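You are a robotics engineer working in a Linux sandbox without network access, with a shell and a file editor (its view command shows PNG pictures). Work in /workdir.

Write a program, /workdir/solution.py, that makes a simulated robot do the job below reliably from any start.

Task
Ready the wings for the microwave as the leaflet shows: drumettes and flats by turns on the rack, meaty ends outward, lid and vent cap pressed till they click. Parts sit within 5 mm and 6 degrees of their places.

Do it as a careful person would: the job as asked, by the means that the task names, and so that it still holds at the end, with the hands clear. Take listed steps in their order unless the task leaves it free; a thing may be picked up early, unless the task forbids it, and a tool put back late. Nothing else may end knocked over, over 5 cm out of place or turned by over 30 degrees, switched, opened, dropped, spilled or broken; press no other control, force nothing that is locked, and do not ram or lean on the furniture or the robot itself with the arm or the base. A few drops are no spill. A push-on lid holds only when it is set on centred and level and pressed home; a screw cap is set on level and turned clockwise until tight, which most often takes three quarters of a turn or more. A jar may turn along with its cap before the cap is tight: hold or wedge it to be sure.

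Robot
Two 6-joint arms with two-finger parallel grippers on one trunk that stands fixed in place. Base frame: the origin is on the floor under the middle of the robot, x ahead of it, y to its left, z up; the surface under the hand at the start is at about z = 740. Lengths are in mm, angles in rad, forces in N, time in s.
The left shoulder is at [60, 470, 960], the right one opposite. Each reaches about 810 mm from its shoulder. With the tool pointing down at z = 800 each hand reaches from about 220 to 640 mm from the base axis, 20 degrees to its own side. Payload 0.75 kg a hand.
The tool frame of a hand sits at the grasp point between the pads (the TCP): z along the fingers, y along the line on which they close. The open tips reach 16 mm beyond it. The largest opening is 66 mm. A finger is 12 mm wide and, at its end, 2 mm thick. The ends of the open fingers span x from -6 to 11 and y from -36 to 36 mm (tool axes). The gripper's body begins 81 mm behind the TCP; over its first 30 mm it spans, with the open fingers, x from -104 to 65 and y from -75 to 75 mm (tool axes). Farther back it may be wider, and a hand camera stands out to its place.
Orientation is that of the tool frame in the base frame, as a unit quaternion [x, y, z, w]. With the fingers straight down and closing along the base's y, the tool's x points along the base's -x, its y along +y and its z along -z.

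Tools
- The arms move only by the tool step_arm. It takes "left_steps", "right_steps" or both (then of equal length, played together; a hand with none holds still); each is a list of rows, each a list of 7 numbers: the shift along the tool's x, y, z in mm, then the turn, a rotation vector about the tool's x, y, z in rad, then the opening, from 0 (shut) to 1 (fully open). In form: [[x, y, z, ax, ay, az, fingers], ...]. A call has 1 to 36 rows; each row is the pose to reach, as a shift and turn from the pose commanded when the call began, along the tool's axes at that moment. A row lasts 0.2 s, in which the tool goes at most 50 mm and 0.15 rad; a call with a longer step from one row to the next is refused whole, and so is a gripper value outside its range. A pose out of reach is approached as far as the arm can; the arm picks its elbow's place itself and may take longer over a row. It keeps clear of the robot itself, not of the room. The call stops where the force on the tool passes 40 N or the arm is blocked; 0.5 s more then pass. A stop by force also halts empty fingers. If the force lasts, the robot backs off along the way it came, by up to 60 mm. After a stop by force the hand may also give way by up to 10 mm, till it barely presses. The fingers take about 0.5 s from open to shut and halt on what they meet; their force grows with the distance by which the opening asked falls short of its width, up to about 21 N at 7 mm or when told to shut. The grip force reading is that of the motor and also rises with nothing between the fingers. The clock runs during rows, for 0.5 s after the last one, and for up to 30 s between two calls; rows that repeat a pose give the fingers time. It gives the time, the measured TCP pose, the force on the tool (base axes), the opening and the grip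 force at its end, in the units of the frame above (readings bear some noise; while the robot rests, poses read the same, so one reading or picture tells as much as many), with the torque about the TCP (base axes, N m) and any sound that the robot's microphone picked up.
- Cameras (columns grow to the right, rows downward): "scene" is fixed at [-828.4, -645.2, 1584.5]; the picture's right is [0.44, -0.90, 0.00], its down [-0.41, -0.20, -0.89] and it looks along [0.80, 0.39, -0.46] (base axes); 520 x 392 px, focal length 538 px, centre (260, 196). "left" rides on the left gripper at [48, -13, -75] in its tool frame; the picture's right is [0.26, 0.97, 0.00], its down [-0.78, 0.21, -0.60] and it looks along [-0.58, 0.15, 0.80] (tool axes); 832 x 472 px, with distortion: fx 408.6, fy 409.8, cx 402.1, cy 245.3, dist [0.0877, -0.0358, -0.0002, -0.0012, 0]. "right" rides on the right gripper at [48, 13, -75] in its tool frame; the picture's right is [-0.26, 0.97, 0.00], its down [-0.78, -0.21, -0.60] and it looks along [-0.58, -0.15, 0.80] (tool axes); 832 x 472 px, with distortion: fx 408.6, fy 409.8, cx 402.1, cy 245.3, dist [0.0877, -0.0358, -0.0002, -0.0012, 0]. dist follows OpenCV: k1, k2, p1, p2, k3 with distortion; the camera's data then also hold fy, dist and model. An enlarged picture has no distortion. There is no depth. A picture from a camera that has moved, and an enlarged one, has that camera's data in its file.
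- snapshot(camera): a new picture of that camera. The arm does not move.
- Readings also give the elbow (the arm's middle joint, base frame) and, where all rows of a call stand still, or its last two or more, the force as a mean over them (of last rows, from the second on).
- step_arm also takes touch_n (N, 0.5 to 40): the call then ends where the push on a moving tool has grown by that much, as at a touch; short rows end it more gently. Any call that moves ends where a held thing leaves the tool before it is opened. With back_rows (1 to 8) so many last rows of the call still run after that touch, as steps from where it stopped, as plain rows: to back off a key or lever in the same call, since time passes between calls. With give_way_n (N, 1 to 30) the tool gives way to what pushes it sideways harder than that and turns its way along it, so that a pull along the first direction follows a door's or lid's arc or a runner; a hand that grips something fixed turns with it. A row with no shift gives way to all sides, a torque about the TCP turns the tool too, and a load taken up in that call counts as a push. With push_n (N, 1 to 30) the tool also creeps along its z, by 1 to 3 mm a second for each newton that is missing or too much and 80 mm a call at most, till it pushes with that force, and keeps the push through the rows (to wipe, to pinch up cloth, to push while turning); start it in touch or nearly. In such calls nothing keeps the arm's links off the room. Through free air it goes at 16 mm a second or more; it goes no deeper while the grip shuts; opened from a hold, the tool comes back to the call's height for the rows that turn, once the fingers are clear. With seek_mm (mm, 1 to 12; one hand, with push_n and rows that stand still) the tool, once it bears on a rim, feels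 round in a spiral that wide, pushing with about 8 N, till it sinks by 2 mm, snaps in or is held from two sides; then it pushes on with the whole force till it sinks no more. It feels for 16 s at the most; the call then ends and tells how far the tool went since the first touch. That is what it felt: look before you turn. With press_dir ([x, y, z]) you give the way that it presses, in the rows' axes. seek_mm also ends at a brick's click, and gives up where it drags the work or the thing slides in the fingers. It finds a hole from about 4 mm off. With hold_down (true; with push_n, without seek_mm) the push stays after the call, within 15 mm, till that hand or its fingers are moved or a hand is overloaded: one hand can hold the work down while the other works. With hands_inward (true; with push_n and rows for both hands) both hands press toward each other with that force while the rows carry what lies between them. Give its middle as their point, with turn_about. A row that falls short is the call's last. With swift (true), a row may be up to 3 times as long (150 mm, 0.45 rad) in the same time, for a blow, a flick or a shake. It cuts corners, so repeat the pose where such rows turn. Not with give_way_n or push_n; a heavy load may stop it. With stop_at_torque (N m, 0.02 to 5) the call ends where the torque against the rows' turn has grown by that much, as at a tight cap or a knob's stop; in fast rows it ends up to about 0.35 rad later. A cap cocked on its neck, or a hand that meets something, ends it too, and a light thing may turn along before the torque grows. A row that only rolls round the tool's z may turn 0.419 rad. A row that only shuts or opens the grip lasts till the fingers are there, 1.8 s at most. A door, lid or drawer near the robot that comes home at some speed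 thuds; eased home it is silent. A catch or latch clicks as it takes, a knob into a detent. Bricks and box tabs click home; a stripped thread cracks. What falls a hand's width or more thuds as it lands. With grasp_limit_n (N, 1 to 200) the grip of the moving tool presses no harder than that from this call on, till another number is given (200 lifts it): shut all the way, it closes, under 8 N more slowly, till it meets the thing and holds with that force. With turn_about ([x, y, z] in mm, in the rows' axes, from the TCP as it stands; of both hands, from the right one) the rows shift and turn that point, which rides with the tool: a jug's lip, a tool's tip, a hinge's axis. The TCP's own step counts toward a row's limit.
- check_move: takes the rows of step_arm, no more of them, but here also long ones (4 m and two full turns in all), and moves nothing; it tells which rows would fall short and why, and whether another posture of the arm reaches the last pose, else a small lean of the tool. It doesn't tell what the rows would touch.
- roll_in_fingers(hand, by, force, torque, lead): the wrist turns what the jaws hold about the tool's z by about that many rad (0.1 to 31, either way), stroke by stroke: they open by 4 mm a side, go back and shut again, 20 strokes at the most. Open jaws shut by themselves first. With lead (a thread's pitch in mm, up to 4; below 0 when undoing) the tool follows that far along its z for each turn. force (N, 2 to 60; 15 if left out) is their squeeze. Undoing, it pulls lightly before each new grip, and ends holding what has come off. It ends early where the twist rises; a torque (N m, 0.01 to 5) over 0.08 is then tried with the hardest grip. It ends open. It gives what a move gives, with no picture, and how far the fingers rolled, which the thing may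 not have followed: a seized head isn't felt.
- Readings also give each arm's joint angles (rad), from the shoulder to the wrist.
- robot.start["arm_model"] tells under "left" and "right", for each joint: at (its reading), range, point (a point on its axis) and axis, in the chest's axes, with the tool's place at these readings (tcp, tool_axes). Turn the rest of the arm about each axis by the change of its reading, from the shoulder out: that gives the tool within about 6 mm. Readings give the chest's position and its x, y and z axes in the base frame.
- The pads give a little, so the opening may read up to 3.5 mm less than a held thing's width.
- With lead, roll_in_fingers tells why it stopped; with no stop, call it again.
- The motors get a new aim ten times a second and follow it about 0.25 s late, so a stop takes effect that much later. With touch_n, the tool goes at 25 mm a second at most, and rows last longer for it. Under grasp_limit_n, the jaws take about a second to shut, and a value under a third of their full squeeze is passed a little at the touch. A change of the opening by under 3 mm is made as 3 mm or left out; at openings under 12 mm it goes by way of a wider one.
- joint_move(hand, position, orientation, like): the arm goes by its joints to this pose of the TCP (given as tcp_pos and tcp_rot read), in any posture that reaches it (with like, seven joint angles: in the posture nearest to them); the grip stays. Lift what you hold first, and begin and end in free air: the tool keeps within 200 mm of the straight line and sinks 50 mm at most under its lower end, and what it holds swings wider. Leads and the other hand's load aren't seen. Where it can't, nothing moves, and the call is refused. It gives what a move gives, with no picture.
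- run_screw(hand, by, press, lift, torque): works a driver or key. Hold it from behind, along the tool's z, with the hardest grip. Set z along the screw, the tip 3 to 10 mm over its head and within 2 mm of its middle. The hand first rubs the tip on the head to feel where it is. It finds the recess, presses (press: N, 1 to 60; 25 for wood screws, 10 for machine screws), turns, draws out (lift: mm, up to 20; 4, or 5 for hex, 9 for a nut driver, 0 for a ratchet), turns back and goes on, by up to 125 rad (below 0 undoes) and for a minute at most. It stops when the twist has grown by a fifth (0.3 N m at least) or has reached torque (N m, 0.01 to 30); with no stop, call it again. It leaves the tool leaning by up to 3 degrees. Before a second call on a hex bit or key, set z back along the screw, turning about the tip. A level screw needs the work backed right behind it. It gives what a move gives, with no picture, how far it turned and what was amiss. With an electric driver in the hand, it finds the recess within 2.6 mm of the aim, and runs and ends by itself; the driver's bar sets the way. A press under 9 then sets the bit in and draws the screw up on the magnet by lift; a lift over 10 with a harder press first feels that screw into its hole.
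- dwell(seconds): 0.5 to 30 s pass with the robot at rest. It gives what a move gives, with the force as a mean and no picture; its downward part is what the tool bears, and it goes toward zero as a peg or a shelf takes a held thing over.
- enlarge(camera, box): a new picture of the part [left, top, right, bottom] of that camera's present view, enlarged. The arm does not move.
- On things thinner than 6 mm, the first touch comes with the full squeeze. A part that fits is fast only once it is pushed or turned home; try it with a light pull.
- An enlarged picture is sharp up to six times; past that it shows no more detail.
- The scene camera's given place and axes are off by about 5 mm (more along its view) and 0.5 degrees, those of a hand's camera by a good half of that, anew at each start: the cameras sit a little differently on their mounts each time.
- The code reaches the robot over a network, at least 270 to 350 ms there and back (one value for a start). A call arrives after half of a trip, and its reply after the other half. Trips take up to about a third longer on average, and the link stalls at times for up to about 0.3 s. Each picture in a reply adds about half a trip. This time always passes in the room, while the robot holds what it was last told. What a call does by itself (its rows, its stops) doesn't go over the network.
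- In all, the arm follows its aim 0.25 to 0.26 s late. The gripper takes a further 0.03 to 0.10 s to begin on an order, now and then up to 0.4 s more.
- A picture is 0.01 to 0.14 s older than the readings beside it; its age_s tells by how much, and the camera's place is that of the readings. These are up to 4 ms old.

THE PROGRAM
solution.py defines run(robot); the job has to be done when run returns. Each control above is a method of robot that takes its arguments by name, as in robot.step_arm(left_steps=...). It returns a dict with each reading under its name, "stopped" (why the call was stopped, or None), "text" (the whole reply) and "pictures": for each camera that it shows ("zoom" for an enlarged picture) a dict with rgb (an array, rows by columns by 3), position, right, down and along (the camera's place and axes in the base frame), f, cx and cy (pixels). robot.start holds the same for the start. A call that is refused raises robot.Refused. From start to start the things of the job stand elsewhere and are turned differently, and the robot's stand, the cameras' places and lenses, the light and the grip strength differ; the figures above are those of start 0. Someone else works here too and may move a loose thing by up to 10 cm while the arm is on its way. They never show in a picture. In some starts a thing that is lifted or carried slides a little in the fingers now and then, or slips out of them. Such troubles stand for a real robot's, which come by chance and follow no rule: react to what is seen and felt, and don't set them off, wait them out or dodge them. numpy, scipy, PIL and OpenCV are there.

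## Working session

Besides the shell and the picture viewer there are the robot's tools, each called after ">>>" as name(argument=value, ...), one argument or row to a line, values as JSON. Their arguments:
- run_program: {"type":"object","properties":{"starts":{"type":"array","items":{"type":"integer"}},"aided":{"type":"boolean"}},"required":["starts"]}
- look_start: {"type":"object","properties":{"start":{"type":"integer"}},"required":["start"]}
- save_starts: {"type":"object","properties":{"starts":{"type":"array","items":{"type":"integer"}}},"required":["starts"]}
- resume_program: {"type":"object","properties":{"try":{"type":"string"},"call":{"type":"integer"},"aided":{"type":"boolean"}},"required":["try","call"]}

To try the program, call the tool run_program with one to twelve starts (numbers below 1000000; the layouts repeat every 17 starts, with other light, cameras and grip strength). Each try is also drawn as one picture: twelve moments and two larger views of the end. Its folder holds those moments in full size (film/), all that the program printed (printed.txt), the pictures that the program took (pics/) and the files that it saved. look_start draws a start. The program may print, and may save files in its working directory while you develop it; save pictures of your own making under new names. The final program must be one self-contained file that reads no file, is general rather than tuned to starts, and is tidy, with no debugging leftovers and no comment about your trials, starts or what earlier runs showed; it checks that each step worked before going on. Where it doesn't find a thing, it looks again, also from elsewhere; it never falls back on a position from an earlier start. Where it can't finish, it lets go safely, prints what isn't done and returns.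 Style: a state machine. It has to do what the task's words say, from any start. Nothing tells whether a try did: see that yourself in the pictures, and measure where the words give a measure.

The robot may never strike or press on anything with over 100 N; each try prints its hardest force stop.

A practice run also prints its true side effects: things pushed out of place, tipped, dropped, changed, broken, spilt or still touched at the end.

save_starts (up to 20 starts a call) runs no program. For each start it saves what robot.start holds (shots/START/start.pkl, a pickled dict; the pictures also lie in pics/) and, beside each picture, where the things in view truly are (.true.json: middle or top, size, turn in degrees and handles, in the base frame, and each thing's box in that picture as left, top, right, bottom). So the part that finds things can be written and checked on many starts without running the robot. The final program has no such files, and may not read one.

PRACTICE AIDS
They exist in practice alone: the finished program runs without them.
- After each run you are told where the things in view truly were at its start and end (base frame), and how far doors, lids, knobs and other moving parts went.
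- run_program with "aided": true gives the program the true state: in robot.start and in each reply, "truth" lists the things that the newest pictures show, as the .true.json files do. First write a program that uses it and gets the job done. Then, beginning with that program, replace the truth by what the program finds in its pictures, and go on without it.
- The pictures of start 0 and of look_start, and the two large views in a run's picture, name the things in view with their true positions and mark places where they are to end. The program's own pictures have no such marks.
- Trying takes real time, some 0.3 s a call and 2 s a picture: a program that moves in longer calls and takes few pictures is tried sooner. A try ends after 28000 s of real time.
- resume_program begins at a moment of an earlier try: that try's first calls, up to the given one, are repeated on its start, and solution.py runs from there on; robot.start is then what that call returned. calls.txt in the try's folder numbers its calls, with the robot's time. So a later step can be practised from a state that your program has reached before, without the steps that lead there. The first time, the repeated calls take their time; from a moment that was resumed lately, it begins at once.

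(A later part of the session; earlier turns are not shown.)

```bash
cd /workdir; wc -l src/* dev/*; cat src/a_geometry.py src/b_camera.py src/c_shapes.py
```

```text
     160 src/a_geometry.py
      82 src/b_camera.py
      95 src/c_shapes.py
     151 src/d_parts.py
      88 src/e_wings.py
      79 src/f_calibration.py
     155 src/g_arm.py
     191 src/h_bench.py
     221 src/i_hands.py
     238 src/j_job.py
      58 dev/base.py
      40 dev/bundle.py
      13 dev/c1.py
       9 dev/calls.py
      49 dev/dv.py
     369 dev/err16.pkl
     837 dev/err16b.pkl
     358 dev/err33.pkl
     882 dev/err33b.pkl
     359 dev/err50.pkl
     801 dev/err50b.pkl
      32 dev/f1.py
      26 dev/fr.py
       8 dev/fr2.py
       9 dev/fr3.py
      16 dev/fr4.py
      31 dev/g1.py
      14 dev/g2.py
      35 dev/g3.py
      35 dev/g4.py
      26 dev/g5.py
      11 dev/g6.py
      18 dev/k1.py
      23 dev/kin0.py
      32 dev/mesh.pkl
      12 dev/meshpar.pkl
       5 dev/mk.sh
      13 dev/mont.py
      18 dev/o1.py
      25 dev/o2.py
      14 dev/o3.py
      15 dev/o4.py
      15 dev/o5.py
      18 dev/o6.py
      25 dev/o7.py
      28 dev/o8.py
       7 dev/o9.py
      11 dev/plot.py
      13 dev/s1.py
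       7 dev/s2.py
       5 dev/show.py
      37 dev/t1.py
      32 dev/t2.py
      14 dev/t3.py
      23 dev/t4.py
      21 dev/t5.py
      27 dev/t6.py
      25 dev/t7.py
      21 dev/u1.py
      20 dev/u2.py
      71 dev/u3.py
      73 dev/vis0.py
      14 dev/w1.py
      19 dev/w2.py
      73 dev/w3.py
      18 dev/w4.py
      40 dev/wrap.py
      34 dev/z1.py
   49852 dev/zooms.pkl
   56196 total
"""Assemble the microwave wing platter as its leaflet shows.

Order: dish, rack, sauce pot, lid, drumettes, flats, cover, vent cap.
Lengths are in mm and angles in rad. A pose is a 4 x 4 matrix in the base frame.
"""
import itertools
import re
from collections import Counter, namedtuple
from dataclasses import dataclass

import cv2
import numpy as np
from scipy.ndimage import distance_transform_edt, map_coordinates
from scipy.optimize import least_squares
from scipy.spatial.transform import Rotation

norm, inv = np.linalg.norm, np.linalg.inv
DEG = np.pi / 180
TABLE = 740.0
FULL_OPENING = 66.0


class Setback(Exception):
    """A step did not work this time."""


def options(*ranges):
    """Every combination of the ranges' values, one array for each range."""
    return np.array(list(itertools.product(*ranges)), float).T


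# ---------------------------------------------------------------- poses

def turn(axis, angle):
    """Rotation matrices about the x, y or z axis (0, 1, 2)."""
    i, j = (axis + 1) % 3, (axis + 2) % 3
    m = np.zeros(np.shape(angle) + (3, 3))
    m[..., axis, axis] = 1
    m[..., i, i] = m[..., j, j] = np.cos(angle)
    m[..., j, i] = np.sin(angle)
    m[..., i, j] = -np.sin(angle)
    return m


def frame(rot, pos):
    pose = np.zeros(np.broadcast_shapes(np.shape(rot)[:-2], np.shape(pos)[:-1]) + (4, 4))
    pose[..., :3, :3], pose[..., :3, 3], pose[..., 3, 3] = rot, pos, 1
    return pose


def level(x, y, z, yaw=0.0):
    return frame(turn(2, yaw), [x, y, z])


def raised(pose, height):
    return level(0, 0, height) @ pose


def nudged(pose, step):
    """The pose shifted by step[:3] and turned about its own origin by step[3:] (base axes)."""
    return frame(Rotation.from_rotvec(step[3:]).as_matrix() @ pose[:3, :3], pose[:3, 3] + step[:3])


def gap(a, b):
    """The step that nudges pose a to pose b."""
    twist = Rotation.from_matrix(b[..., :3, :3] @ np.swapaxes(a[..., :3, :3], -1, -2)).as_rotvec()
    return np.concatenate([b[..., :3, 3] - a[..., :3, 3], twist], axis=-1)


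def carry(pose, points):
    return np.asarray(points, float) @ pose[:3, :3].T + pose[:3, 3]


def yaw_of(pose):
    return np.arctan2(pose[..., 1, 0], pose[..., 0, 0])


def tilt_of(pose):
    return np.arccos(min(1.0, pose[2, 2]))


def heading_of(tool):
    """The direction that a hand's camera faces."""
    return np.arctan2(-tool[..., 0, 1], tool[..., 1, 1])


def apart(a, b):
    """The level distance between two poses."""
    return norm(a[..., :2, 3] - b[..., :2, 3], axis=-1)


def wrap(angle, period=2 * np.pi):
    return (angle + period / 2) % period - period / 2


def heading_vector(angle):
    return np.stack([np.cos(angle), np.sin(angle), np.zeros_like(angle)], axis=-1)


def circle(radius, z, count=48):
    return radius * heading_vector(np.arange(count) * 2 * np.pi / count) + [0, 0, z]


def hand_rotation(heading, tilt=0.0, roll=0.0):
    """Fingers down with the camera facing the heading, then swung toward it by tilt and to its left by roll."""
    return turn(2, heading) @ turn(1, -tilt) @ turn(0, roll) @ np.diag([-1.0, 1.0, -1.0])


class Linkage:
    """Kinematics of an arm. Joints: waist, shoulder, elbow, forearm roll, wrist pitch, wrist roll."""
    LOW = np.array([-2.0, -0.9, 0.22, -1.6, 0.25, -3.0])
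    HIGH = np.array([2.0, 1.405, 2.5, 1.6, 2.15, 3.0])
    EASE = np.array([0.2, 0.14, 0.4, 0.3, 0.2, 0.3])
    FLANGE = turn(1, np.pi / 2)

    def __init__(self, start, side):
        model = start["arm_model"][side]
        shoulder, elbow, wrist = np.array(model["point"])[[1, 3, 5]]
        self.shoulder = np.array(start["chest position"]) + shoulder @ np.array(start["chest axes"])
        self.upper, self.fore, self.hand = norm(elbow - shoulder), norm(wrist - elbow), norm(model["tcp"] - wrist)

    def forward(self, joints):
        q = np.moveaxis(joints, -1, 0)
        upper = turn(2, q[0]) @ turn(1, q[1] - np.pi / 2)
        fore = upper @ turn(1, q[2])
        rot = fore @ turn(0, q[3]) @ turn(1, q[4]) @ turn(0, q[5]) @ self.FLANGE
        wrist = self.shoulder + self.upper * upper[..., 0] + self.fore * fore[..., 0]
        return frame(rot, wrist + self.hand * rot[..., 2])

    def wrist(self, pose):
        return pose[..., :3, 3] - self.hand * pose[..., :3, 2] - self.shoulder

    def inverse(self, pose):
        """Joint angles for tool poses; out of reach, the elbow comes out straight."""
        x, y, z = np.moveaxis(self.wrist(pose), -1, 0)
        bend = (x * x + y * y + z * z - self.upper ** 2 - self.fore ** 2) / (2 * self.upper * self.fore)
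        elbow = np.arccos(np.clip(bend, -1, 1))
        waist = np.arctan2(y, x)
        shoulder = np.arctan2(np.hypot(x, y), z) - np.arctan2(self.fore * np.sin(elbow),
                                                              self.upper + self.fore * np.cos(elbow))
        fore = turn(2, waist) @ turn(1, shoulder + elbow - np.pi / 2)
        m = np.swapaxes(fore, -1, -2) @ pose[..., :3, :3] @ self.FLANGE.T
        return np.stack([waist, shoulder, elbow, np.arctan2(m[..., 1, 0], -m[..., 2, 0]),
                         np.arccos(np.clip(m[..., 0, 0], -1, 1)), np.arctan2(m[..., 0, 1], m[..., 0, 2])], axis=-1)

    def way(self, first, last, shares):
        """Postures between two others, along which the wrist's reach and the tool's height change evenly."""
        shares = np.r_[0, 1, shares]
        joints = first + np.outer(shares, last - first)
        poses = self.forward(joints)
        now = np.column_stack([norm(self.wrist(poses)[:, :2], axis=1), poses[:, 2, 3]])
        out, up = (now[0] + np.outer(shares, now[1] - now[0]) - now).T
        poses[:, :3, 3] += out[:, None] * heading_vector(joints[:, 0]) + np.outer(up, [0, 0, 1])
        return self.inverse(poses[2:])

    def strain(self, joints):
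        """A cost that rises as a joint nears the end of its range, and is infinite beyond it."""
        room = np.minimum(joints - self.LOW, self.HIGH - joints) / self.EASE
        cost = 2 * (np.maximum(0, 1 - room) ** 2).sum(axis=-1) + 0.02 * joints[..., 5] ** 2
        return np.where(room.min(axis=-1) > 0, cost, np.inf)


# ---------------------------------------------------------------- pictures

def camera_pose(picture):
    u, _, vt = np.linalg.svd(np.array([picture["right"], picture["down"], picture["along"]], float).T)
    return frame(u @ vt, picture["position"])


def colour_classes(grey, red, warm, green):
    """Maps from -1 to 1 that tell how well each pixel has a named colour."""
    def within(cue, low, high, soft=2):
        return np.clip(np.minimum(cue - low, high - cue) / soft, -1, 1)

    mint = np.minimum(within(green, 6, 22), within(red, -32, -7))
    light = np.median(grey[mint > 0]) if (mint > 0).mean() > 0.03 else 128
    neutral = np.minimum(within(green, -9, 6), within(red, -7, 16))
    meat = within(warm, 27, 200, 4)
    return {"mint": mint,
            "barbecue": np.minimum(meat, within(red, 0.71 * warm, 0.93 * warm)),
            "honey": np.minimum(meat, within(red, 0.42 * warm, 0.71 * warm)),
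            "black": np.minimum(neutral, within(grey, 0, 0.85 * light, 5)),
            "white": np.minimum(neutral, within(grey, 0.85 * light, 999, 5)),
            "lime": np.minimum(within(green, 24, 200, 4), within(red, -200, -20, 4)),
            "scarlet": np.minimum(within(red, 45, 200, 6), within(warm - red, -15, 7, 3)),
            "sauce": np.minimum(within(red, 35, 200, 6), within(warm - red, 5, 40, 3))}


class View:
    """A hand camera's picture, with the camera's pose and a mask of what is hidden."""

    def __init__(self, picture, pose):
        self.pose, self.eye = pose, pose[:3, 3]
        self.focal = np.array([picture["f"], picture.get("fy", picture["f"])])
        self.centre = np.array([picture["cx"], picture["cy"]]) - 0.5
        self.distortion = np.array(picture.get("dist", np.zeros(5)), float)
        self.rgb = picture["rgb"]
        self.hidden = np.zeros(self.rgb.shape[:2], np.uint8)
        r, g, b = np.moveaxis(cv2.GaussianBlur(self.rgb.astype(np.float32), (0, 0), 0.8) + 12, -1, 0)
        total = r + g + b
        self.cues = {"grey": np.sqrt(total) * 6, "red": 200 * (r - g) / total, "warm": 200 * (r - b) / total,
                     "green": 200 * (g - (r + b) / 2) / total}
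        self.cues.update(colour_classes(**self.cues), light=total / 6, redness=r - g, greenness=g - (r + b) / 2)

    def project(self, points):
        x, y, z = np.moveaxis((np.asarray(points, float) - self.eye) @ self.pose[:3, :3], -1, 0)
        x, y = x / np.maximum(z, 1.0), y / np.maximum(z, 1.0)
        k1, k2, p1, p2, k3 = self.distortion
        r2 = np.minimum(x * x + y * y, 2.2)
        k = 1 + r2 * (k1 + r2 * (k2 + r2 * k3))
        near = r2 < 2.2
        return np.stack([x * k + near * (2 * p1 * x * y + p2 * (r2 + 2 * x * x)),
                         y * k + near * (p1 * (r2 + 2 * y * y) + 2 * p2 * x * y)], -1) * self.focal + self.centre

    def outline(self, points, margin=0):
        """Mask of the convex body that these points span."""
        mask = np.zeros_like(self.hidden)
        ahead = (points - self.eye) @ self.pose[:3, 2] > 5
        if ahead.sum() > 2:
            hull = cv2.convexHull(np.clip(self.project(points[ahead]), -8000, 8000).round().astype(np.int32))
            cv2.fillConvexPoly(mask, hull, 1)
            if margin:
                cv2.polylines(mask, [hull], True, 1, 2 * margin)
        return mask

    def hide(self, points, margin=3):
        self.hidden |= self.outline(points, margin)

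    def patches(self, colours, margin):
        """Mask of what has one of these colours."""
        mask = (np.max([self.cues[colour] for colour in colours], axis=0) > 0).astype(np.uint8)
        return cv2.dilate(cv2.morphologyEx(mask, cv2.MORPH_OPEN, np.ones((3, 3))), np.ones((2 * margin + 1,) * 2))

    def shows(self, pixels, hidden=None):
        hidden = self.hidden if hidden is None else hidden
        limit = np.array(hidden.shape[::-1]) - 3
        inside = ((pixels > 2) & (pixels < limit)).all(axis=-1)
        index = np.clip(pixels, 0, limit).round().astype(int)
        return inside & (hidden[index[..., 1], index[..., 0]] == 0)

    def sample(self, cue, pixels):
        return map_coordinates(self.cues[cue], [pixels[..., 1], pixels[..., 0]], order=1, mode="nearest")


# ---------------------------------------------------------------- fitting edges to a picture

# An edge is a set of points with their tangents, the way across it, and how colour cues change that way
# (1: rises, -1: falls, 0: either).
Edge = namedtuple("Edge", "points along across cues")
Fit = namedtuple("Fit", "pose covariance share count")


def ring_edge(eye, radius, z, side=None, **cues):
    """A level circle; side keeps only the half that is 'near' to or 'far' from the eye."""
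    out = circle(1, 0, int(np.clip(2 * radius, 24, 140)))
    points = radius * out + [0, 0, z]
    facing = (out * (eye - points)).sum(axis=1) / norm(eye - points, axis=1)
    keep = {None: facing < 2, "near": facing > 0.08, "far": facing < 0}[side]
    return Edge(points[keep], np.cross([0, 0, 1], out[keep]), out[keep], cues)


def wall_edge(eye, radius, bottom, top, **cues):
    """The two outlines of an upright cylinder."""
    spread = np.arccos(min(1.0, radius / max(1.0, norm(eye[:2]))))
    heights = np.linspace(bottom, top, 12)[1:-1] if spread > 0.5 else np.zeros(0)
    out = heading_vector(np.arctan2(eye[1], eye[0]) + np.repeat([-spread, spread], len(heights)))
    up = np.tile([0.0, 0, 1], (len(out), 1))
    return Edge(radius * out + up * np.tile(heights, 2)[:, None], up, out, cues)


def body_edge(eye, mesh):
    """The outline of a wing, given as a stack of cross-sections."""
    middle = mesh.mean(axis=(0, 1))
    distance = norm(middle - eye)
    ahead = (middle - eye) / distance
    plane = np.linalg.svd(ahead[None])[2][1:]
    depth = (mesh - eye) @ ahead
    flat = (mesh - eye) @ plane.T * (4 * distance / np.maximum(depth, 20))[..., None] + 300
    mask = np.zeros((600, 600), np.uint8)
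    for pair in zip(flat, flat[1:]):
        cv2.fillConvexPoly(mask, cv2.convexHull(np.vstack(pair).round().astype(np.int32)), 1)
    line = cv2.findContours(mask, cv2.RETR_EXTERNAL, cv2.CHAIN_APPROX_NONE)[0][0][:, 0].astype(float)
    tangent = (np.roll(line, -7, axis=0) - np.roll(line, 7, axis=0))[::9]
    tangent /= norm(tangent, axis=1, keepdims=True) + 1e-9
    nearest = np.argmin(norm(line[::9, None] - flat.reshape(-1, 2), axis=-1), axis=1)
    points = eye + (ahead + (line[::9] - 300) @ plane / (4 * distance)) * depth.ravel()[nearest, None]
    return Edge(points, tangent @ plane, (tangent[:, ::-1] * [-1, 1]) @ plane, {"warm": -1, "grey": 0})


def trace(view, pose, edges, reach, hidden):
    """Search across each edge for where the picture shows it: points, normals, found pixels, and which were found."""
    steps = np.arange(-reach - 1, reach + 1.01, 0.5)
    results = []
    for edge in edges:
        points = carry(pose, edge.points)
        pixels = view.project(points)
        keep = view.shows(pixels, hidden)
        points, pixels = points[keep], pixels[keep]
        along = view.project(points + 0.2 * edge.along[keep] @ pose[:3, :3].T) - pixels
        along /= norm(along, axis=1, keepdims=True) + 1e-9
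        normal = along[:, ::-1] * [1, -1]
        across = view.project(points + 0.2 * edge.across[keep] @ pose[:3, :3].T) - pixels
        normal *= np.where((across * normal).sum(axis=1) < 0, -1, 1)[:, None]
        line = pixels[:, None] + steps[:, None] * normal[:, None]
        slope = 0
        for cue, sign in edge.cues.items():
            profile = sum(view.sample(cue, line + k * along[:, None]) for k in (-1.5, 0, 1.5)) / 3
            change = profile[:, 2:] - profile[:, :-2]
            slope += sign * change if sign else abs(change)
        best = 1 + np.argmax(slope[:, 1:-1] / (1 + (steps[2:-2] / reach) ** 2), axis=1)
        before, peak, after = (slope[np.arange(len(best)), best + k] for k in (-1, 0, 1))
        between = np.clip(0.25 * (before - after) / np.minimum(before - 2 * peak + after, -1e-6), -0.5, 0.5)
        found = pixels + (steps[best + 1] + between)[:, None] * normal
        good = (peak > 1.2) & (peak >= 0.97 * np.maximum(before, after)) & view.shows(found, hidden)
        results.append((edge.points[keep], normal, found, good))
    return [np.concatenate(column) for column in zip(*results)]


def fit_edges(view, edges_from, pose, guess, spread, reaches, hidden, grain):
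    """Refine a pose till the part's edges lie on the picture's. spread: how far it may lie from the guess."""
    prior = np.diag(1 / np.asarray(spread, float) ** 2)
    for reach in reaches:
        local, normal, found, good = trace(view, pose, edges_from(carry(inv(pose), view.eye)), reach, hidden)
        for _ in range(4):
            points = carry(pose, local)
            pixels = view.project(points)
            miss = ((found - pixels) * normal).sum(axis=1)
            slope = np.stack([((view.project(points + 0.1 * e) - pixels) * normal).sum(axis=1) * 10
                              for e in np.eye(3)], axis=1)
            jacobian = np.hstack([slope, np.cross(points - pose[:3, 3], slope)])
            scale = max(0.6 * grain, reach / 4)
            weight = good / (scale ** 2 + miss ** 2) / (1 + good.sum() / 60)
            information = jacobian.T @ (weight[:, None] * jacobian)
            pose = nudged(pose, np.linalg.solve(information + prior,
                                                jacobian.T @ (weight * miss) - prior @ gap(guess, pose)))
    count = int((good & (abs(miss) < 1.2 * grain)).sum())
    return Fit(pose, inv(information + prior), count / max(1, len(good)), count)
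```

```bash
cd /workdir; cat src/d_parts.py src/e_wings.py src/f_calibration.py
```

```text
# ---------------------------------------------------------------- the parts

def rack_ribs(offset=0.0):
    """Points along the rack's slats and rails, shifted across them by offset half widths, and that direction."""
    bay, slat, side = options(range(8), range(7), (-12, 0, 12))
    out = heading_vector(bay * np.pi / 4)
    slats = out * (52 + 9 * slat + 1.5 * offset)[:, None] + np.cross([0, 0, 1], out) * side[:, None] + [0, 0, 3.2]
    bay, radius, side = options(range(8), range(63, 100, 7), (-21.65, 21.65))
    sideways = heading_vector((bay + 2) * np.pi / 4)
    rails = heading_vector(bay * np.pi / 4) * radius[:, None] + sideways * (side + 0.9 * offset)[:, None] + [0, 0, 11]
    return np.vstack([slats, rails]), np.vstack([out, sideways])


def rack_pattern(view, pose, hidden):
    pixels = [view.project(carry(pose, rack_ribs(offset)[0])) for offset in (0, -3, 3)]
    rib, before, after = (view.sample("grey", p) for p in pixels)
    return (np.clip(rib - np.maximum(before, after), -2, 4) * view.shows(pixels[0], hidden)).sum()


def cap_pattern(view, pose, hidden):
    pixels = view.project(carry(pose, circle(12.3, 17, 8)))
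    return (np.maximum(0, 50 - view.sample("red", pixels)) * view.shows(pixels, hidden)).sum()


def dish_edges(eye):
    return [ring_edge(eye, 123, 30, "far", green=1), ring_edge(eye, 123, 30, "near", grey=-1)]


def rack_outline(eye):
    return [ring_edge(eye, 112, 3, "far", grey=1), ring_edge(eye, 112, 0, "near", grey=1)]


def rack_edges(eye):
    ribs = [(*rack_ribs(side), -side) for side in (-1, 1)]
    return rack_outline(eye) + [Edge(points, np.cross([0, 0, 1], out), out, {"grey": sign})
                                for points, out, sign in ribs]


def pot_edges(eye):
    return [ring_edge(eye, 23, 48, light=-1), ring_edge(eye, 19.7, 48, light=1)]


def lid_edges(eye):
    return [ring_edge(eye, 26.3, 8.8, "far", greenness=-1), ring_edge(eye, 26.5, 0, "near", greenness=-1)]


def cap_outline(eye):
    return [ring_edge(eye, 22.7, 15, "far", redness=-1), ring_edge(eye, 22.8, 0, "near", redness=-1)]


def cap_edges(eye):
    out = np.tile(circle(1, 0, 6), (8, 1))
    holes = np.repeat(circle(12.1, 17, 8), 6, axis=0) + 2.4 * out
    return cap_outline(eye) + [Edge(holes, np.cross([0, 0, 1], out), out, {"redness": 1})]


def cover_edges(eye):
    return [ring_edge(eye, 129.8, 0, "near", green=1), ring_edge(eye, 129.8, 11.5, "far", green=1),
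            ring_edge(eye, 19.1, 94.4, "far", green=1, grey=-1), ring_edge(eye, 19.1, 70, "near", green=1, grey=-1),
            wall_edge(eye, 19.1, 70, 94, green=1, grey=-1), ring_edge(eye, 12, 94.4, grey=1)]


@dataclass(eq=False)
class Part:
    """A kind of thing: how it looks, how it is held and where it belongs. Its origin is the middle of its foot."""
    name: str
    radius: float
    height: float
    edges: object  # gives the edges that show from an eye
    stencil: tuple = ()  # rings in which it shows a colour: (colour, weight, inner radius, outer radius, height)
    seated_stencil: tuple = ()  # the same on the platter, where that differs
    outline: object = None  # the edges that do not depend on how it is turned, where these are not all
    pattern: object = None  # tells how well its eightfold pattern lies on a picture
    roughness: float = 0.25
    handle: float = 0.0  # where along its x it is held
    width: float = 0.0  # across the handle
    squeeze: float = 200.0  # the most that the fingers may press on it, in N
    tips: float = 0.0  # height of the fingertips that hold it
    lean: float = 0.0  # the most that the hand may tilt on it
    seat: float = TABLE  # height of its foot in the finished platter
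    entry: float = 0.0  # how far above the seat it enters what takes it

    def hull(self, pose):
        return carry(pose, np.vstack([circle(self.radius, 0), circle(self.radius, self.height)]))


DISH = Part("dish", 123, 30, dish_edges,
            (("mint", -1, 0, 112, 30), ("white", 1, 100, 118, 30), ("mint", 2, 130, 146, 30)),
            handle=98, tips=21, lean=25 * DEG)
RACK = Part("rack", 112, 24, rack_edges, (("black", 1, 0, 104, 3), ("black", -1, 118, 130, 3)),
            (("mint", -1, 0, 112, 25), ("black", 1, 30, 104, 3), ("white", 1, 116, 122, 25), ("mint", 2, 130, 146, 25)),
            rack_outline, rack_pattern, width=54, tips=8, lean=43 * DEG, seat=TABLE + 5, entry=25)
POT = Part("pot", 23, 48, pot_edges, (("sauce", 2, 0, 12, 38), ("white", 1, 20, 24, 48), ("sauce", -1, 27, 40, 38)),
           width=46, tips=28, lean=30 * DEG, seat=TABLE + 9, entry=20)
LID = Part("lid", 26.5, 23, lid_edges, (("lime", 1, 0, 24, 10), ("lime", -1, 32, 42, 10)),
           width=18, tips=11.5, lean=25 * DEG, seat=TABLE + 50, entry=7)
COVER = Part("cover", 130, 94, cover_edges,
             (("mint", -2, 120, 127, 5), ("mint", 1, 134, 146, 5), ("mint", 1, 30, 105, 5), ("mint", -1, 11, 18, 94)),
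             (("mint", -1, 0, 127, 5), ("mint", 1, 134, 146, 5), ("white", 1, 12, 18, 94)),
             width=38, tips=74, lean=35 * DEG, seat=TABLE + 22, entry=8)
CAP = Part("cap", 23, 17, cap_edges, (("scarlet", 1, 0, 21, 16), ("scarlet", -1, 32, 42, 16)), (),
           cap_outline, cap_pattern, width=46, tips=3, lean=25 * DEG, seat=TABLE + 105, entry=11)


def plan_grid(centre, half, step):
    xs, ys = (c + np.arange(-half, half + 1, step) for c in centre[:2])
    return np.stack([*np.meshgrid(xs, ys, indexing="ij"), np.zeros((len(xs), len(ys)))], axis=-1)


def plan_view(view, cue, grid, z):
    """A cue as seen from straight above at height z; zero where the picture does not show it."""
    pixels = view.project(grid + [0, 0, z])
    return view.sample(cue, pixels) * view.shows(pixels)


def spot(view, stencil, centre, span, foot):
    """The best few poses within span of the centre at which the picture's colours match a stencil."""
    outer = max(ring[3] for ring in stencil)
    step = 4.0 if outer > 80 else 2.5
    grid = plan_grid(centre, span + outer, step)
    radii = norm(plan_grid((0, 0), step * (outer // step), step), axis=-1)
    score = 0
    for colour, weight, low, high, z in stencil:
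        kernel = ((radii >= low) & (radii <= high)).astype(np.float32)
        score += weight * cv2.filter2D(plan_view(view, colour, grid, foot + z), -1, kernel / kernel.sum(),
                                       borderType=cv2.BORDER_CONSTANT)
    score /= sum(abs(ring[1]) for ring in stencil)
    score[norm(grid[..., :2] - centre[:2], axis=-1) > span] = -1
    for _ in range(3):
        best = np.unravel_index(np.argmax(score), score.shape)
        if score[best] < 0.25:
            return
        yield level(*grid[best][:2], foot)
        score[norm(grid - grid[best], axis=-1) < 0.6 * outer] = -1


def fit_part(view, part, guess, spread, hidden=None):
    """Fit a part from a guess that is some millimetres off."""
    pixels_per_mm = view.focal[0] / norm(guess[:3, 3] - view.eye)
    grain = max(1.0, part.roughness * pixels_per_mm / 1.2)
    wide = np.clip(2.0 * max(spread[:3]) * pixels_per_mm, 5, 22)
    pose = fit_edges(view, part.outline or part.edges, guess, guess, spread, (wide, wide / 2, 3 * grain),
                     hidden, grain).pose
    if part.pattern:
        turns = [level(0, 0, 0, yaw) for yaw in np.arange(-22.5, 22.5, 0.75) * DEG]
        scores = np.array([part.pattern(view, pose @ trial, hidden) for trial in turns])
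        best = turns[np.argmax(sum(np.roll(scores, k) * (5 - abs(k)) for k in range(-4, 5)))]
        pose, guess = pose @ best, guess @ best
    return fit_edges(view, part.edges, pose, guess, spread, grain * np.array([2.5, 2, 2]), hidden, grain)


# ---------------------------------------------------------------- the wings' shapes

def wing_mesh(table):
    """Each line is a cross-section: its x, the height of its middle, and its radius at every 30 degrees."""
    rows = np.array(table.split(), float).reshape(-1, 14)
    spokes = np.roll(circle(1, 0, 12), 1, axis=1)
    return np.insert(rows[:, :2], 1, 0, axis=1)[:, None] + rows[:, 2:, None] * spokes


# The meaty end of a wing lies at -x; its origin is on the surface under its middle.
DRUMETTE_MESH = wing_mesh("""
    -35.9 14.0  3.2  1.6  1.0  1.0  1.0  1.8  3.5  5.5  7.0  7.9  7.4  5.5
    -34.9 14.2  6.5  4.9  4.2  4.0  4.4  5.7  7.4  9.1 10.1 11.5 11.2  9.3
    -32.5 14.7  9.3  8.6  8.5  7.9  8.2  9.4 11.4 13.4 13.0 13.9 13.8 11.5
    -29.0 15.4 14.5 14.5 13.4 12.3 12.5 12.3 13.8 15.5 15.7 15.3 15.4 14.8
    -24.0 16.3 16.5 15.8 15.3 15.0 15.4 14.3 14.7 16.7 16.7 16.3 18.5 18.7
    -18.0 16.7 16.8 16.7 16.7 17.2 17.3 16.3 16.1 17.2 16.9 16.7 19.5 19.8
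    -12.0 15.8 16.6 16.8 17.1 18.0 18.4 17.1 16.7 17.4 16.7 15.8 17.2 17.4
     -6.0 14.9 14.7 15.8 15.5 16.2 16.6 15.4 15.4 16.4 15.9 14.9 16.2 16.1
      0.0 14.0 12.6 12.9 13.4 14.0 14.2 13.0 12.2 13.3 13.2 14.0 15.1 14.0
      6.0 12.8  9.9  9.8 10.1 10.7 11.3 10.8 10.6 10.8 10.7 11.2 11.7 11.0
     12.0 11.6  8.5  8.5  7.6  7.4  8.2  8.8  8.9  8.6  8.6  9.3 10.0  9.5
     18.0 10.4  6.5  6.6  6.4  6.6  6.8  7.0  8.1  8.1  8.0  8.9  9.4  8.1
     24.0 10.0  7.0  7.6  8.5  8.8  7.7  6.9  7.1  7.9  8.6  9.1  8.7  8.0
     29.0 10.0  9.8 10.8 13.3 13.1 11.7  9.9  9.4 10.2 10.3 10.0 10.4  9.6
     32.5 10.0  8.9  9.9 11.9 12.6 11.7  9.7  9.0  9.7 10.4 10.0 10.4  9.2
     35.1 10.0  6.3  6.6  7.6  8.7  8.6  8.0  7.1  7.8  8.9 10.0  9.5  7.7
     36.1 10.0  4.2  3.8  4.1  4.3  4.6  5.0  4.7  4.8  6.0  7.0  6.7  5.4""")
FLAT_MESH = wing_mesh("""
    -36.8  9.0  1.3  1.0  1.0  1.6  2.9  4.8  6.9  6.7  5.9  5.2  3.9  2.4
    -35.5  9.2  4.4  4.0  3.9  4.2  5.2  7.0  8.4  8.1  8.0  7.8  6.9  5.7
    -32.8  9.9  8.4  7.8  7.5  7.4  7.4  7.9  9.2  9.3  9.2  9.5  9.5  9.1
    -29.0 10.9 10.5 10.7 10.6 10.3  9.8  9.5 11.2 11.9 11.2 10.9 11.2 10.8
    -24.0 12.1 12.9 14.1 13.1 12.7 12.0 11.3 12.7 14.0 13.4 12.1 11.9 11.4
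    -18.0 13.2 15.2 15.7 15.5 15.0 14.4 13.4 14.5 15.5 14.8 13.2 13.5 14.0
    -12.0 13.8 16.5 16.8 16.4 15.7 15.1 14.6 15.6 15.6 14.5 13.8 15.0 15.7
     -6.0 14.4 16.2 16.9 16.6 16.0 15.6 15.5 16.3 15.7 14.6 14.4 15.1 15.7
      0.0 15.0 15.9 16.6 17.0 16.2 15.4 16.5 16.6 14.8 14.4 15.0 15.9 16.3
      6.0 14.7 15.5 15.9 16.7 15.8 14.9 16.2 15.5 14.2 14.0 14.7 16.8 17.0
     12.0 14.4 15.0 13.8 13.7 14.1 13.9 13.5 14.8 14.9 14.4 14.4 16.5 15.8
     18.0 14.1 15.7 13.6 12.4 12.0 11.7 12.2 14.7 15.2 14.6 14.1 15.3 15.8
     24.0 13.3 13.5 12.5 11.7 11.2 11.1 11.8 14.0 14.7 14.4 13.3 13.7 13.9
     29.0 12.4 11.3 10.6 10.7 10.2  9.8 10.6 12.2 13.7 13.7 12.4 12.3 12.3
     32.2 11.7  9.2  8.3  8.0  7.5  6.8  7.8 10.0 12.2 12.3 11.7 11.3 10.4
     34.3 11.2  6.4  5.0  4.1  3.6  3.6  4.4  6.3  9.1 10.6 10.8 10.1  8.5
     35.0 11.0  4.1  2.3  1.2  1.0  1.0  1.8  3.4  5.7  7.8  8.9  8.4  6.4""")

WING = dict(roughness=0.7, squeeze=5, tips=10.5, seat=TABLE + 8, entry=9)
DRUMETTE = Part("drumette", 37, 34, lambda eye: [body_edge(eye, DRUMETTE_MESH)], handle=-16, width=33, **WING)
FLAT = Part("flat", 37, 31, lambda eye: [body_edge(eye, FLAT_MESH)], handle=-4, width=32, **WING)
MESHES = {DRUMETTE: DRUMETTE_MESH, FLAT: FLAT_MESH}
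GLAZES = {DRUMETTE: "barbecue", FLAT: "honey"}
PAN_FLOOR = TABLE + 4

# The wings' places in the frame of the rack.
BAYS = [level(0, 0, 0, k * np.pi / 4) @ level(71, 0, WING["seat"] - RACK.seat, np.pi) for k in range(8)]

# sure: how much better the wing fits the picture than it would the other way round.
Wing = namedtuple("Wing", "kind pose sure")


def glaze_at(view, kind, pose):
    """How much of the back of a wing at this pose has the kind's glaze."""
    pixels = view.project(carry(pose, options(range(-26, 11, 4), (-4, 0, 4), [20]).T))
    return ((view.sample(GLAZES[kind], pixels) > 0) & view.shows(pixels)).mean()


def wing_guesses(view, kind, centre, span, foot):
    """For each patch of the kind's glaze within span of the centre, the two ways in which a wing may lie there."""
    grid = plan_grid(centre, span + 50, 2.0)
    mask = (plan_view(view, GLAZES[kind], grid, foot + 17) > 0).astype(np.uint8)
    mask = cv2.morphologyEx(mask, cv2.MORPH_OPEN, np.ones((3, 3)))
    count, labels = cv2.connectedComponents(cv2.morphologyEx(mask, cv2.MORPH_CLOSE, np.ones((3, 3))))
    for label in range(1, count):
        points = grid[labels == label][:, :2]
        middle = points.mean(axis=0)
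        if 120 < len(points) < 1000 and norm(middle - centre[:2]) < span + 12:
            axis = np.linalg.eigh(np.cov(points.T))[1][:, 1]
            yield [level(*middle, foot, np.arctan2(way[1], way[0])) @ level(-0.6 * kind.handle, 0, 0)
                   for way in (axis, -axis)]


def fit_wing(view, kind, guesses, hidden):
    worse, better = sorted((fit_part(view, kind, guess, [6, 6, 1.5, 0.03, 0.03, 0.25], hidden) for guess in guesses),
                           key=lambda fit: fit.share)
    return Wing(kind, better.pose, better.share - worse.share) if better.share > 0.5 and better.count > 25 else None


# ---------------------------------------------------------------- calibration

FINGER = np.array([[-3, 0, 16], [8, 0, 16], [8, 3, 16], [-3, 3, 16], [-30, 0, -56], [-5, 0, -56],
                   [26, 19, -41], [-20, 19, -41], [21, 23, -56]])
KNUCKLE = np.array([[17 + 16 * np.cos(a), y, -57 + 16 * np.sin(a)]
                    for a in np.arange(8) * np.pi / 4 for y in (12, 40)])
PALM = options((-104, -50, 10, 65), (-75, -25, 25, 75), [-81]).T
PAD = np.array([2.0, 0, 7])


def finger_bodies(opening):
    """Corners of the convex pieces of the two fingers, in the tool's frame."""
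    return [(body + [0, opening / 2, 0]) * [1, side, 1] for body in (FINGER, KNUCKLE) for side in (1, -1)]


class Calibration:
    """Learns how an arm's readings differ from the truth, from pictures of parts that stand level and still.

    The errors: six joint offsets, the camera's seat (shift, turn) and the shoulder's seat (height, two tilts).
    """
    SPREAD = np.r_[np.array([1, 2, 2, 4, 2, 4]) * DEG, [3] * 3, [0.35 * DEG] * 3, 3, [0.6 * DEG] * 2]
    NOISE = np.array([0.4, 0.4, 0.4, 0.1 * DEG, 0.1 * DEG])

    def __init__(self, linkage, mount):
        self.linkage, self.mount = linkage, mount
        self.error = np.zeros(len(self.SPREAD))
        self.doubt = np.diag(self.SPREAD ** 2)
        self.shift = np.zeros(2)  # makes this arm's frame agree with the other's
        self.sightings = []

    def base(self, error):
        seat = level(*self.linkage.shoulder)
        return nudged(seat, np.array([*self.shift, *error[12:15], 0])) @ inv(seat)

    def tool(self, joints):
        """The tool's true pose at these joint readings."""
        return self.base(self.error) @ self.linkage.forward(joints + self.error[:6])

    def joints(self, tool):
        """The joint readings at which the tool truly has this pose."""
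        return self.linkage.inverse(inv(self.base(self.error)) @ tool) - self.error[:6]

    def camera(self, joints, error):
        return self.base(error) @ self.linkage.forward(joints + error[:6]) @ nudged(self.mount, error[6:12])

    def view(self, picture, opening):
        joints = self.linkage.inverse(camera_pose(picture) @ inv(self.mount))
        view = View(picture, self.camera(joints, self.error))
        view.joints, view.tool = joints, self.tool(joints)
        margin = int(6 + 7 * np.sqrt(np.diag(self.doubt)[6:9].max()))
        for body in finger_bodies(opening):
            view.hide(carry(view.tool, body), margin)
        return view

    def learn(self, view, fit, stay, foot):
        """Add a sighting and solve anew. Sightings with the same stay show one part at one place."""
        weight = np.linalg.cholesky(inv(fit.covariance[:5, :5] + np.diag(self.NOISE ** 2))).T
        self.sightings.append((view.joints, inv(view.pose) @ fit.pose, weight, foot, stay))
        joints, seen, weights, feet = (np.array(column) for column in list(zip(*self.sightings))[:4])
        stays = sorted({s[4] for s in self.sightings})
        member = np.array([[s[4] == stay for stay in stays] for s in self.sightings], float)
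        n = len(self.error)

        def misses(x):
            poses = self.camera(joints, x[:n]) @ seen
            miss = np.column_stack([poses[:, :2, 3] - member @ x[n:].reshape(-1, 2), poses[:, 2, 3] - feet,
                                    -poses[:, 1, 2], poses[:, 0, 2]])
            miss = np.einsum("nij,nj->ni", weights, miss)
            size = (miss ** 2).sum(axis=1, keepdims=True) / 12 + 1e-9
            return np.concatenate([(miss * np.sqrt(np.log1p(size) / size)).ravel(), x[:n] / self.SPREAD])

        places = member.T @ (self.camera(joints, self.error) @ seen)[:, :2, 3] / member.sum(axis=0)[:, None]
        solved = least_squares(misses, np.concatenate([self.error, places.ravel()]), x_scale="jac", ftol=1e-5)
        self.error = solved.x[:n]
        self.doubt = inv(solved.jac.T @ solved.jac)[:n, :n]
        self.misfit = np.sqrt((solved.fun[:-n].reshape(-1, 5) ** 2).mean(axis=1))
        return self.camera(view.joints, self.error) @ seen[-1]
```

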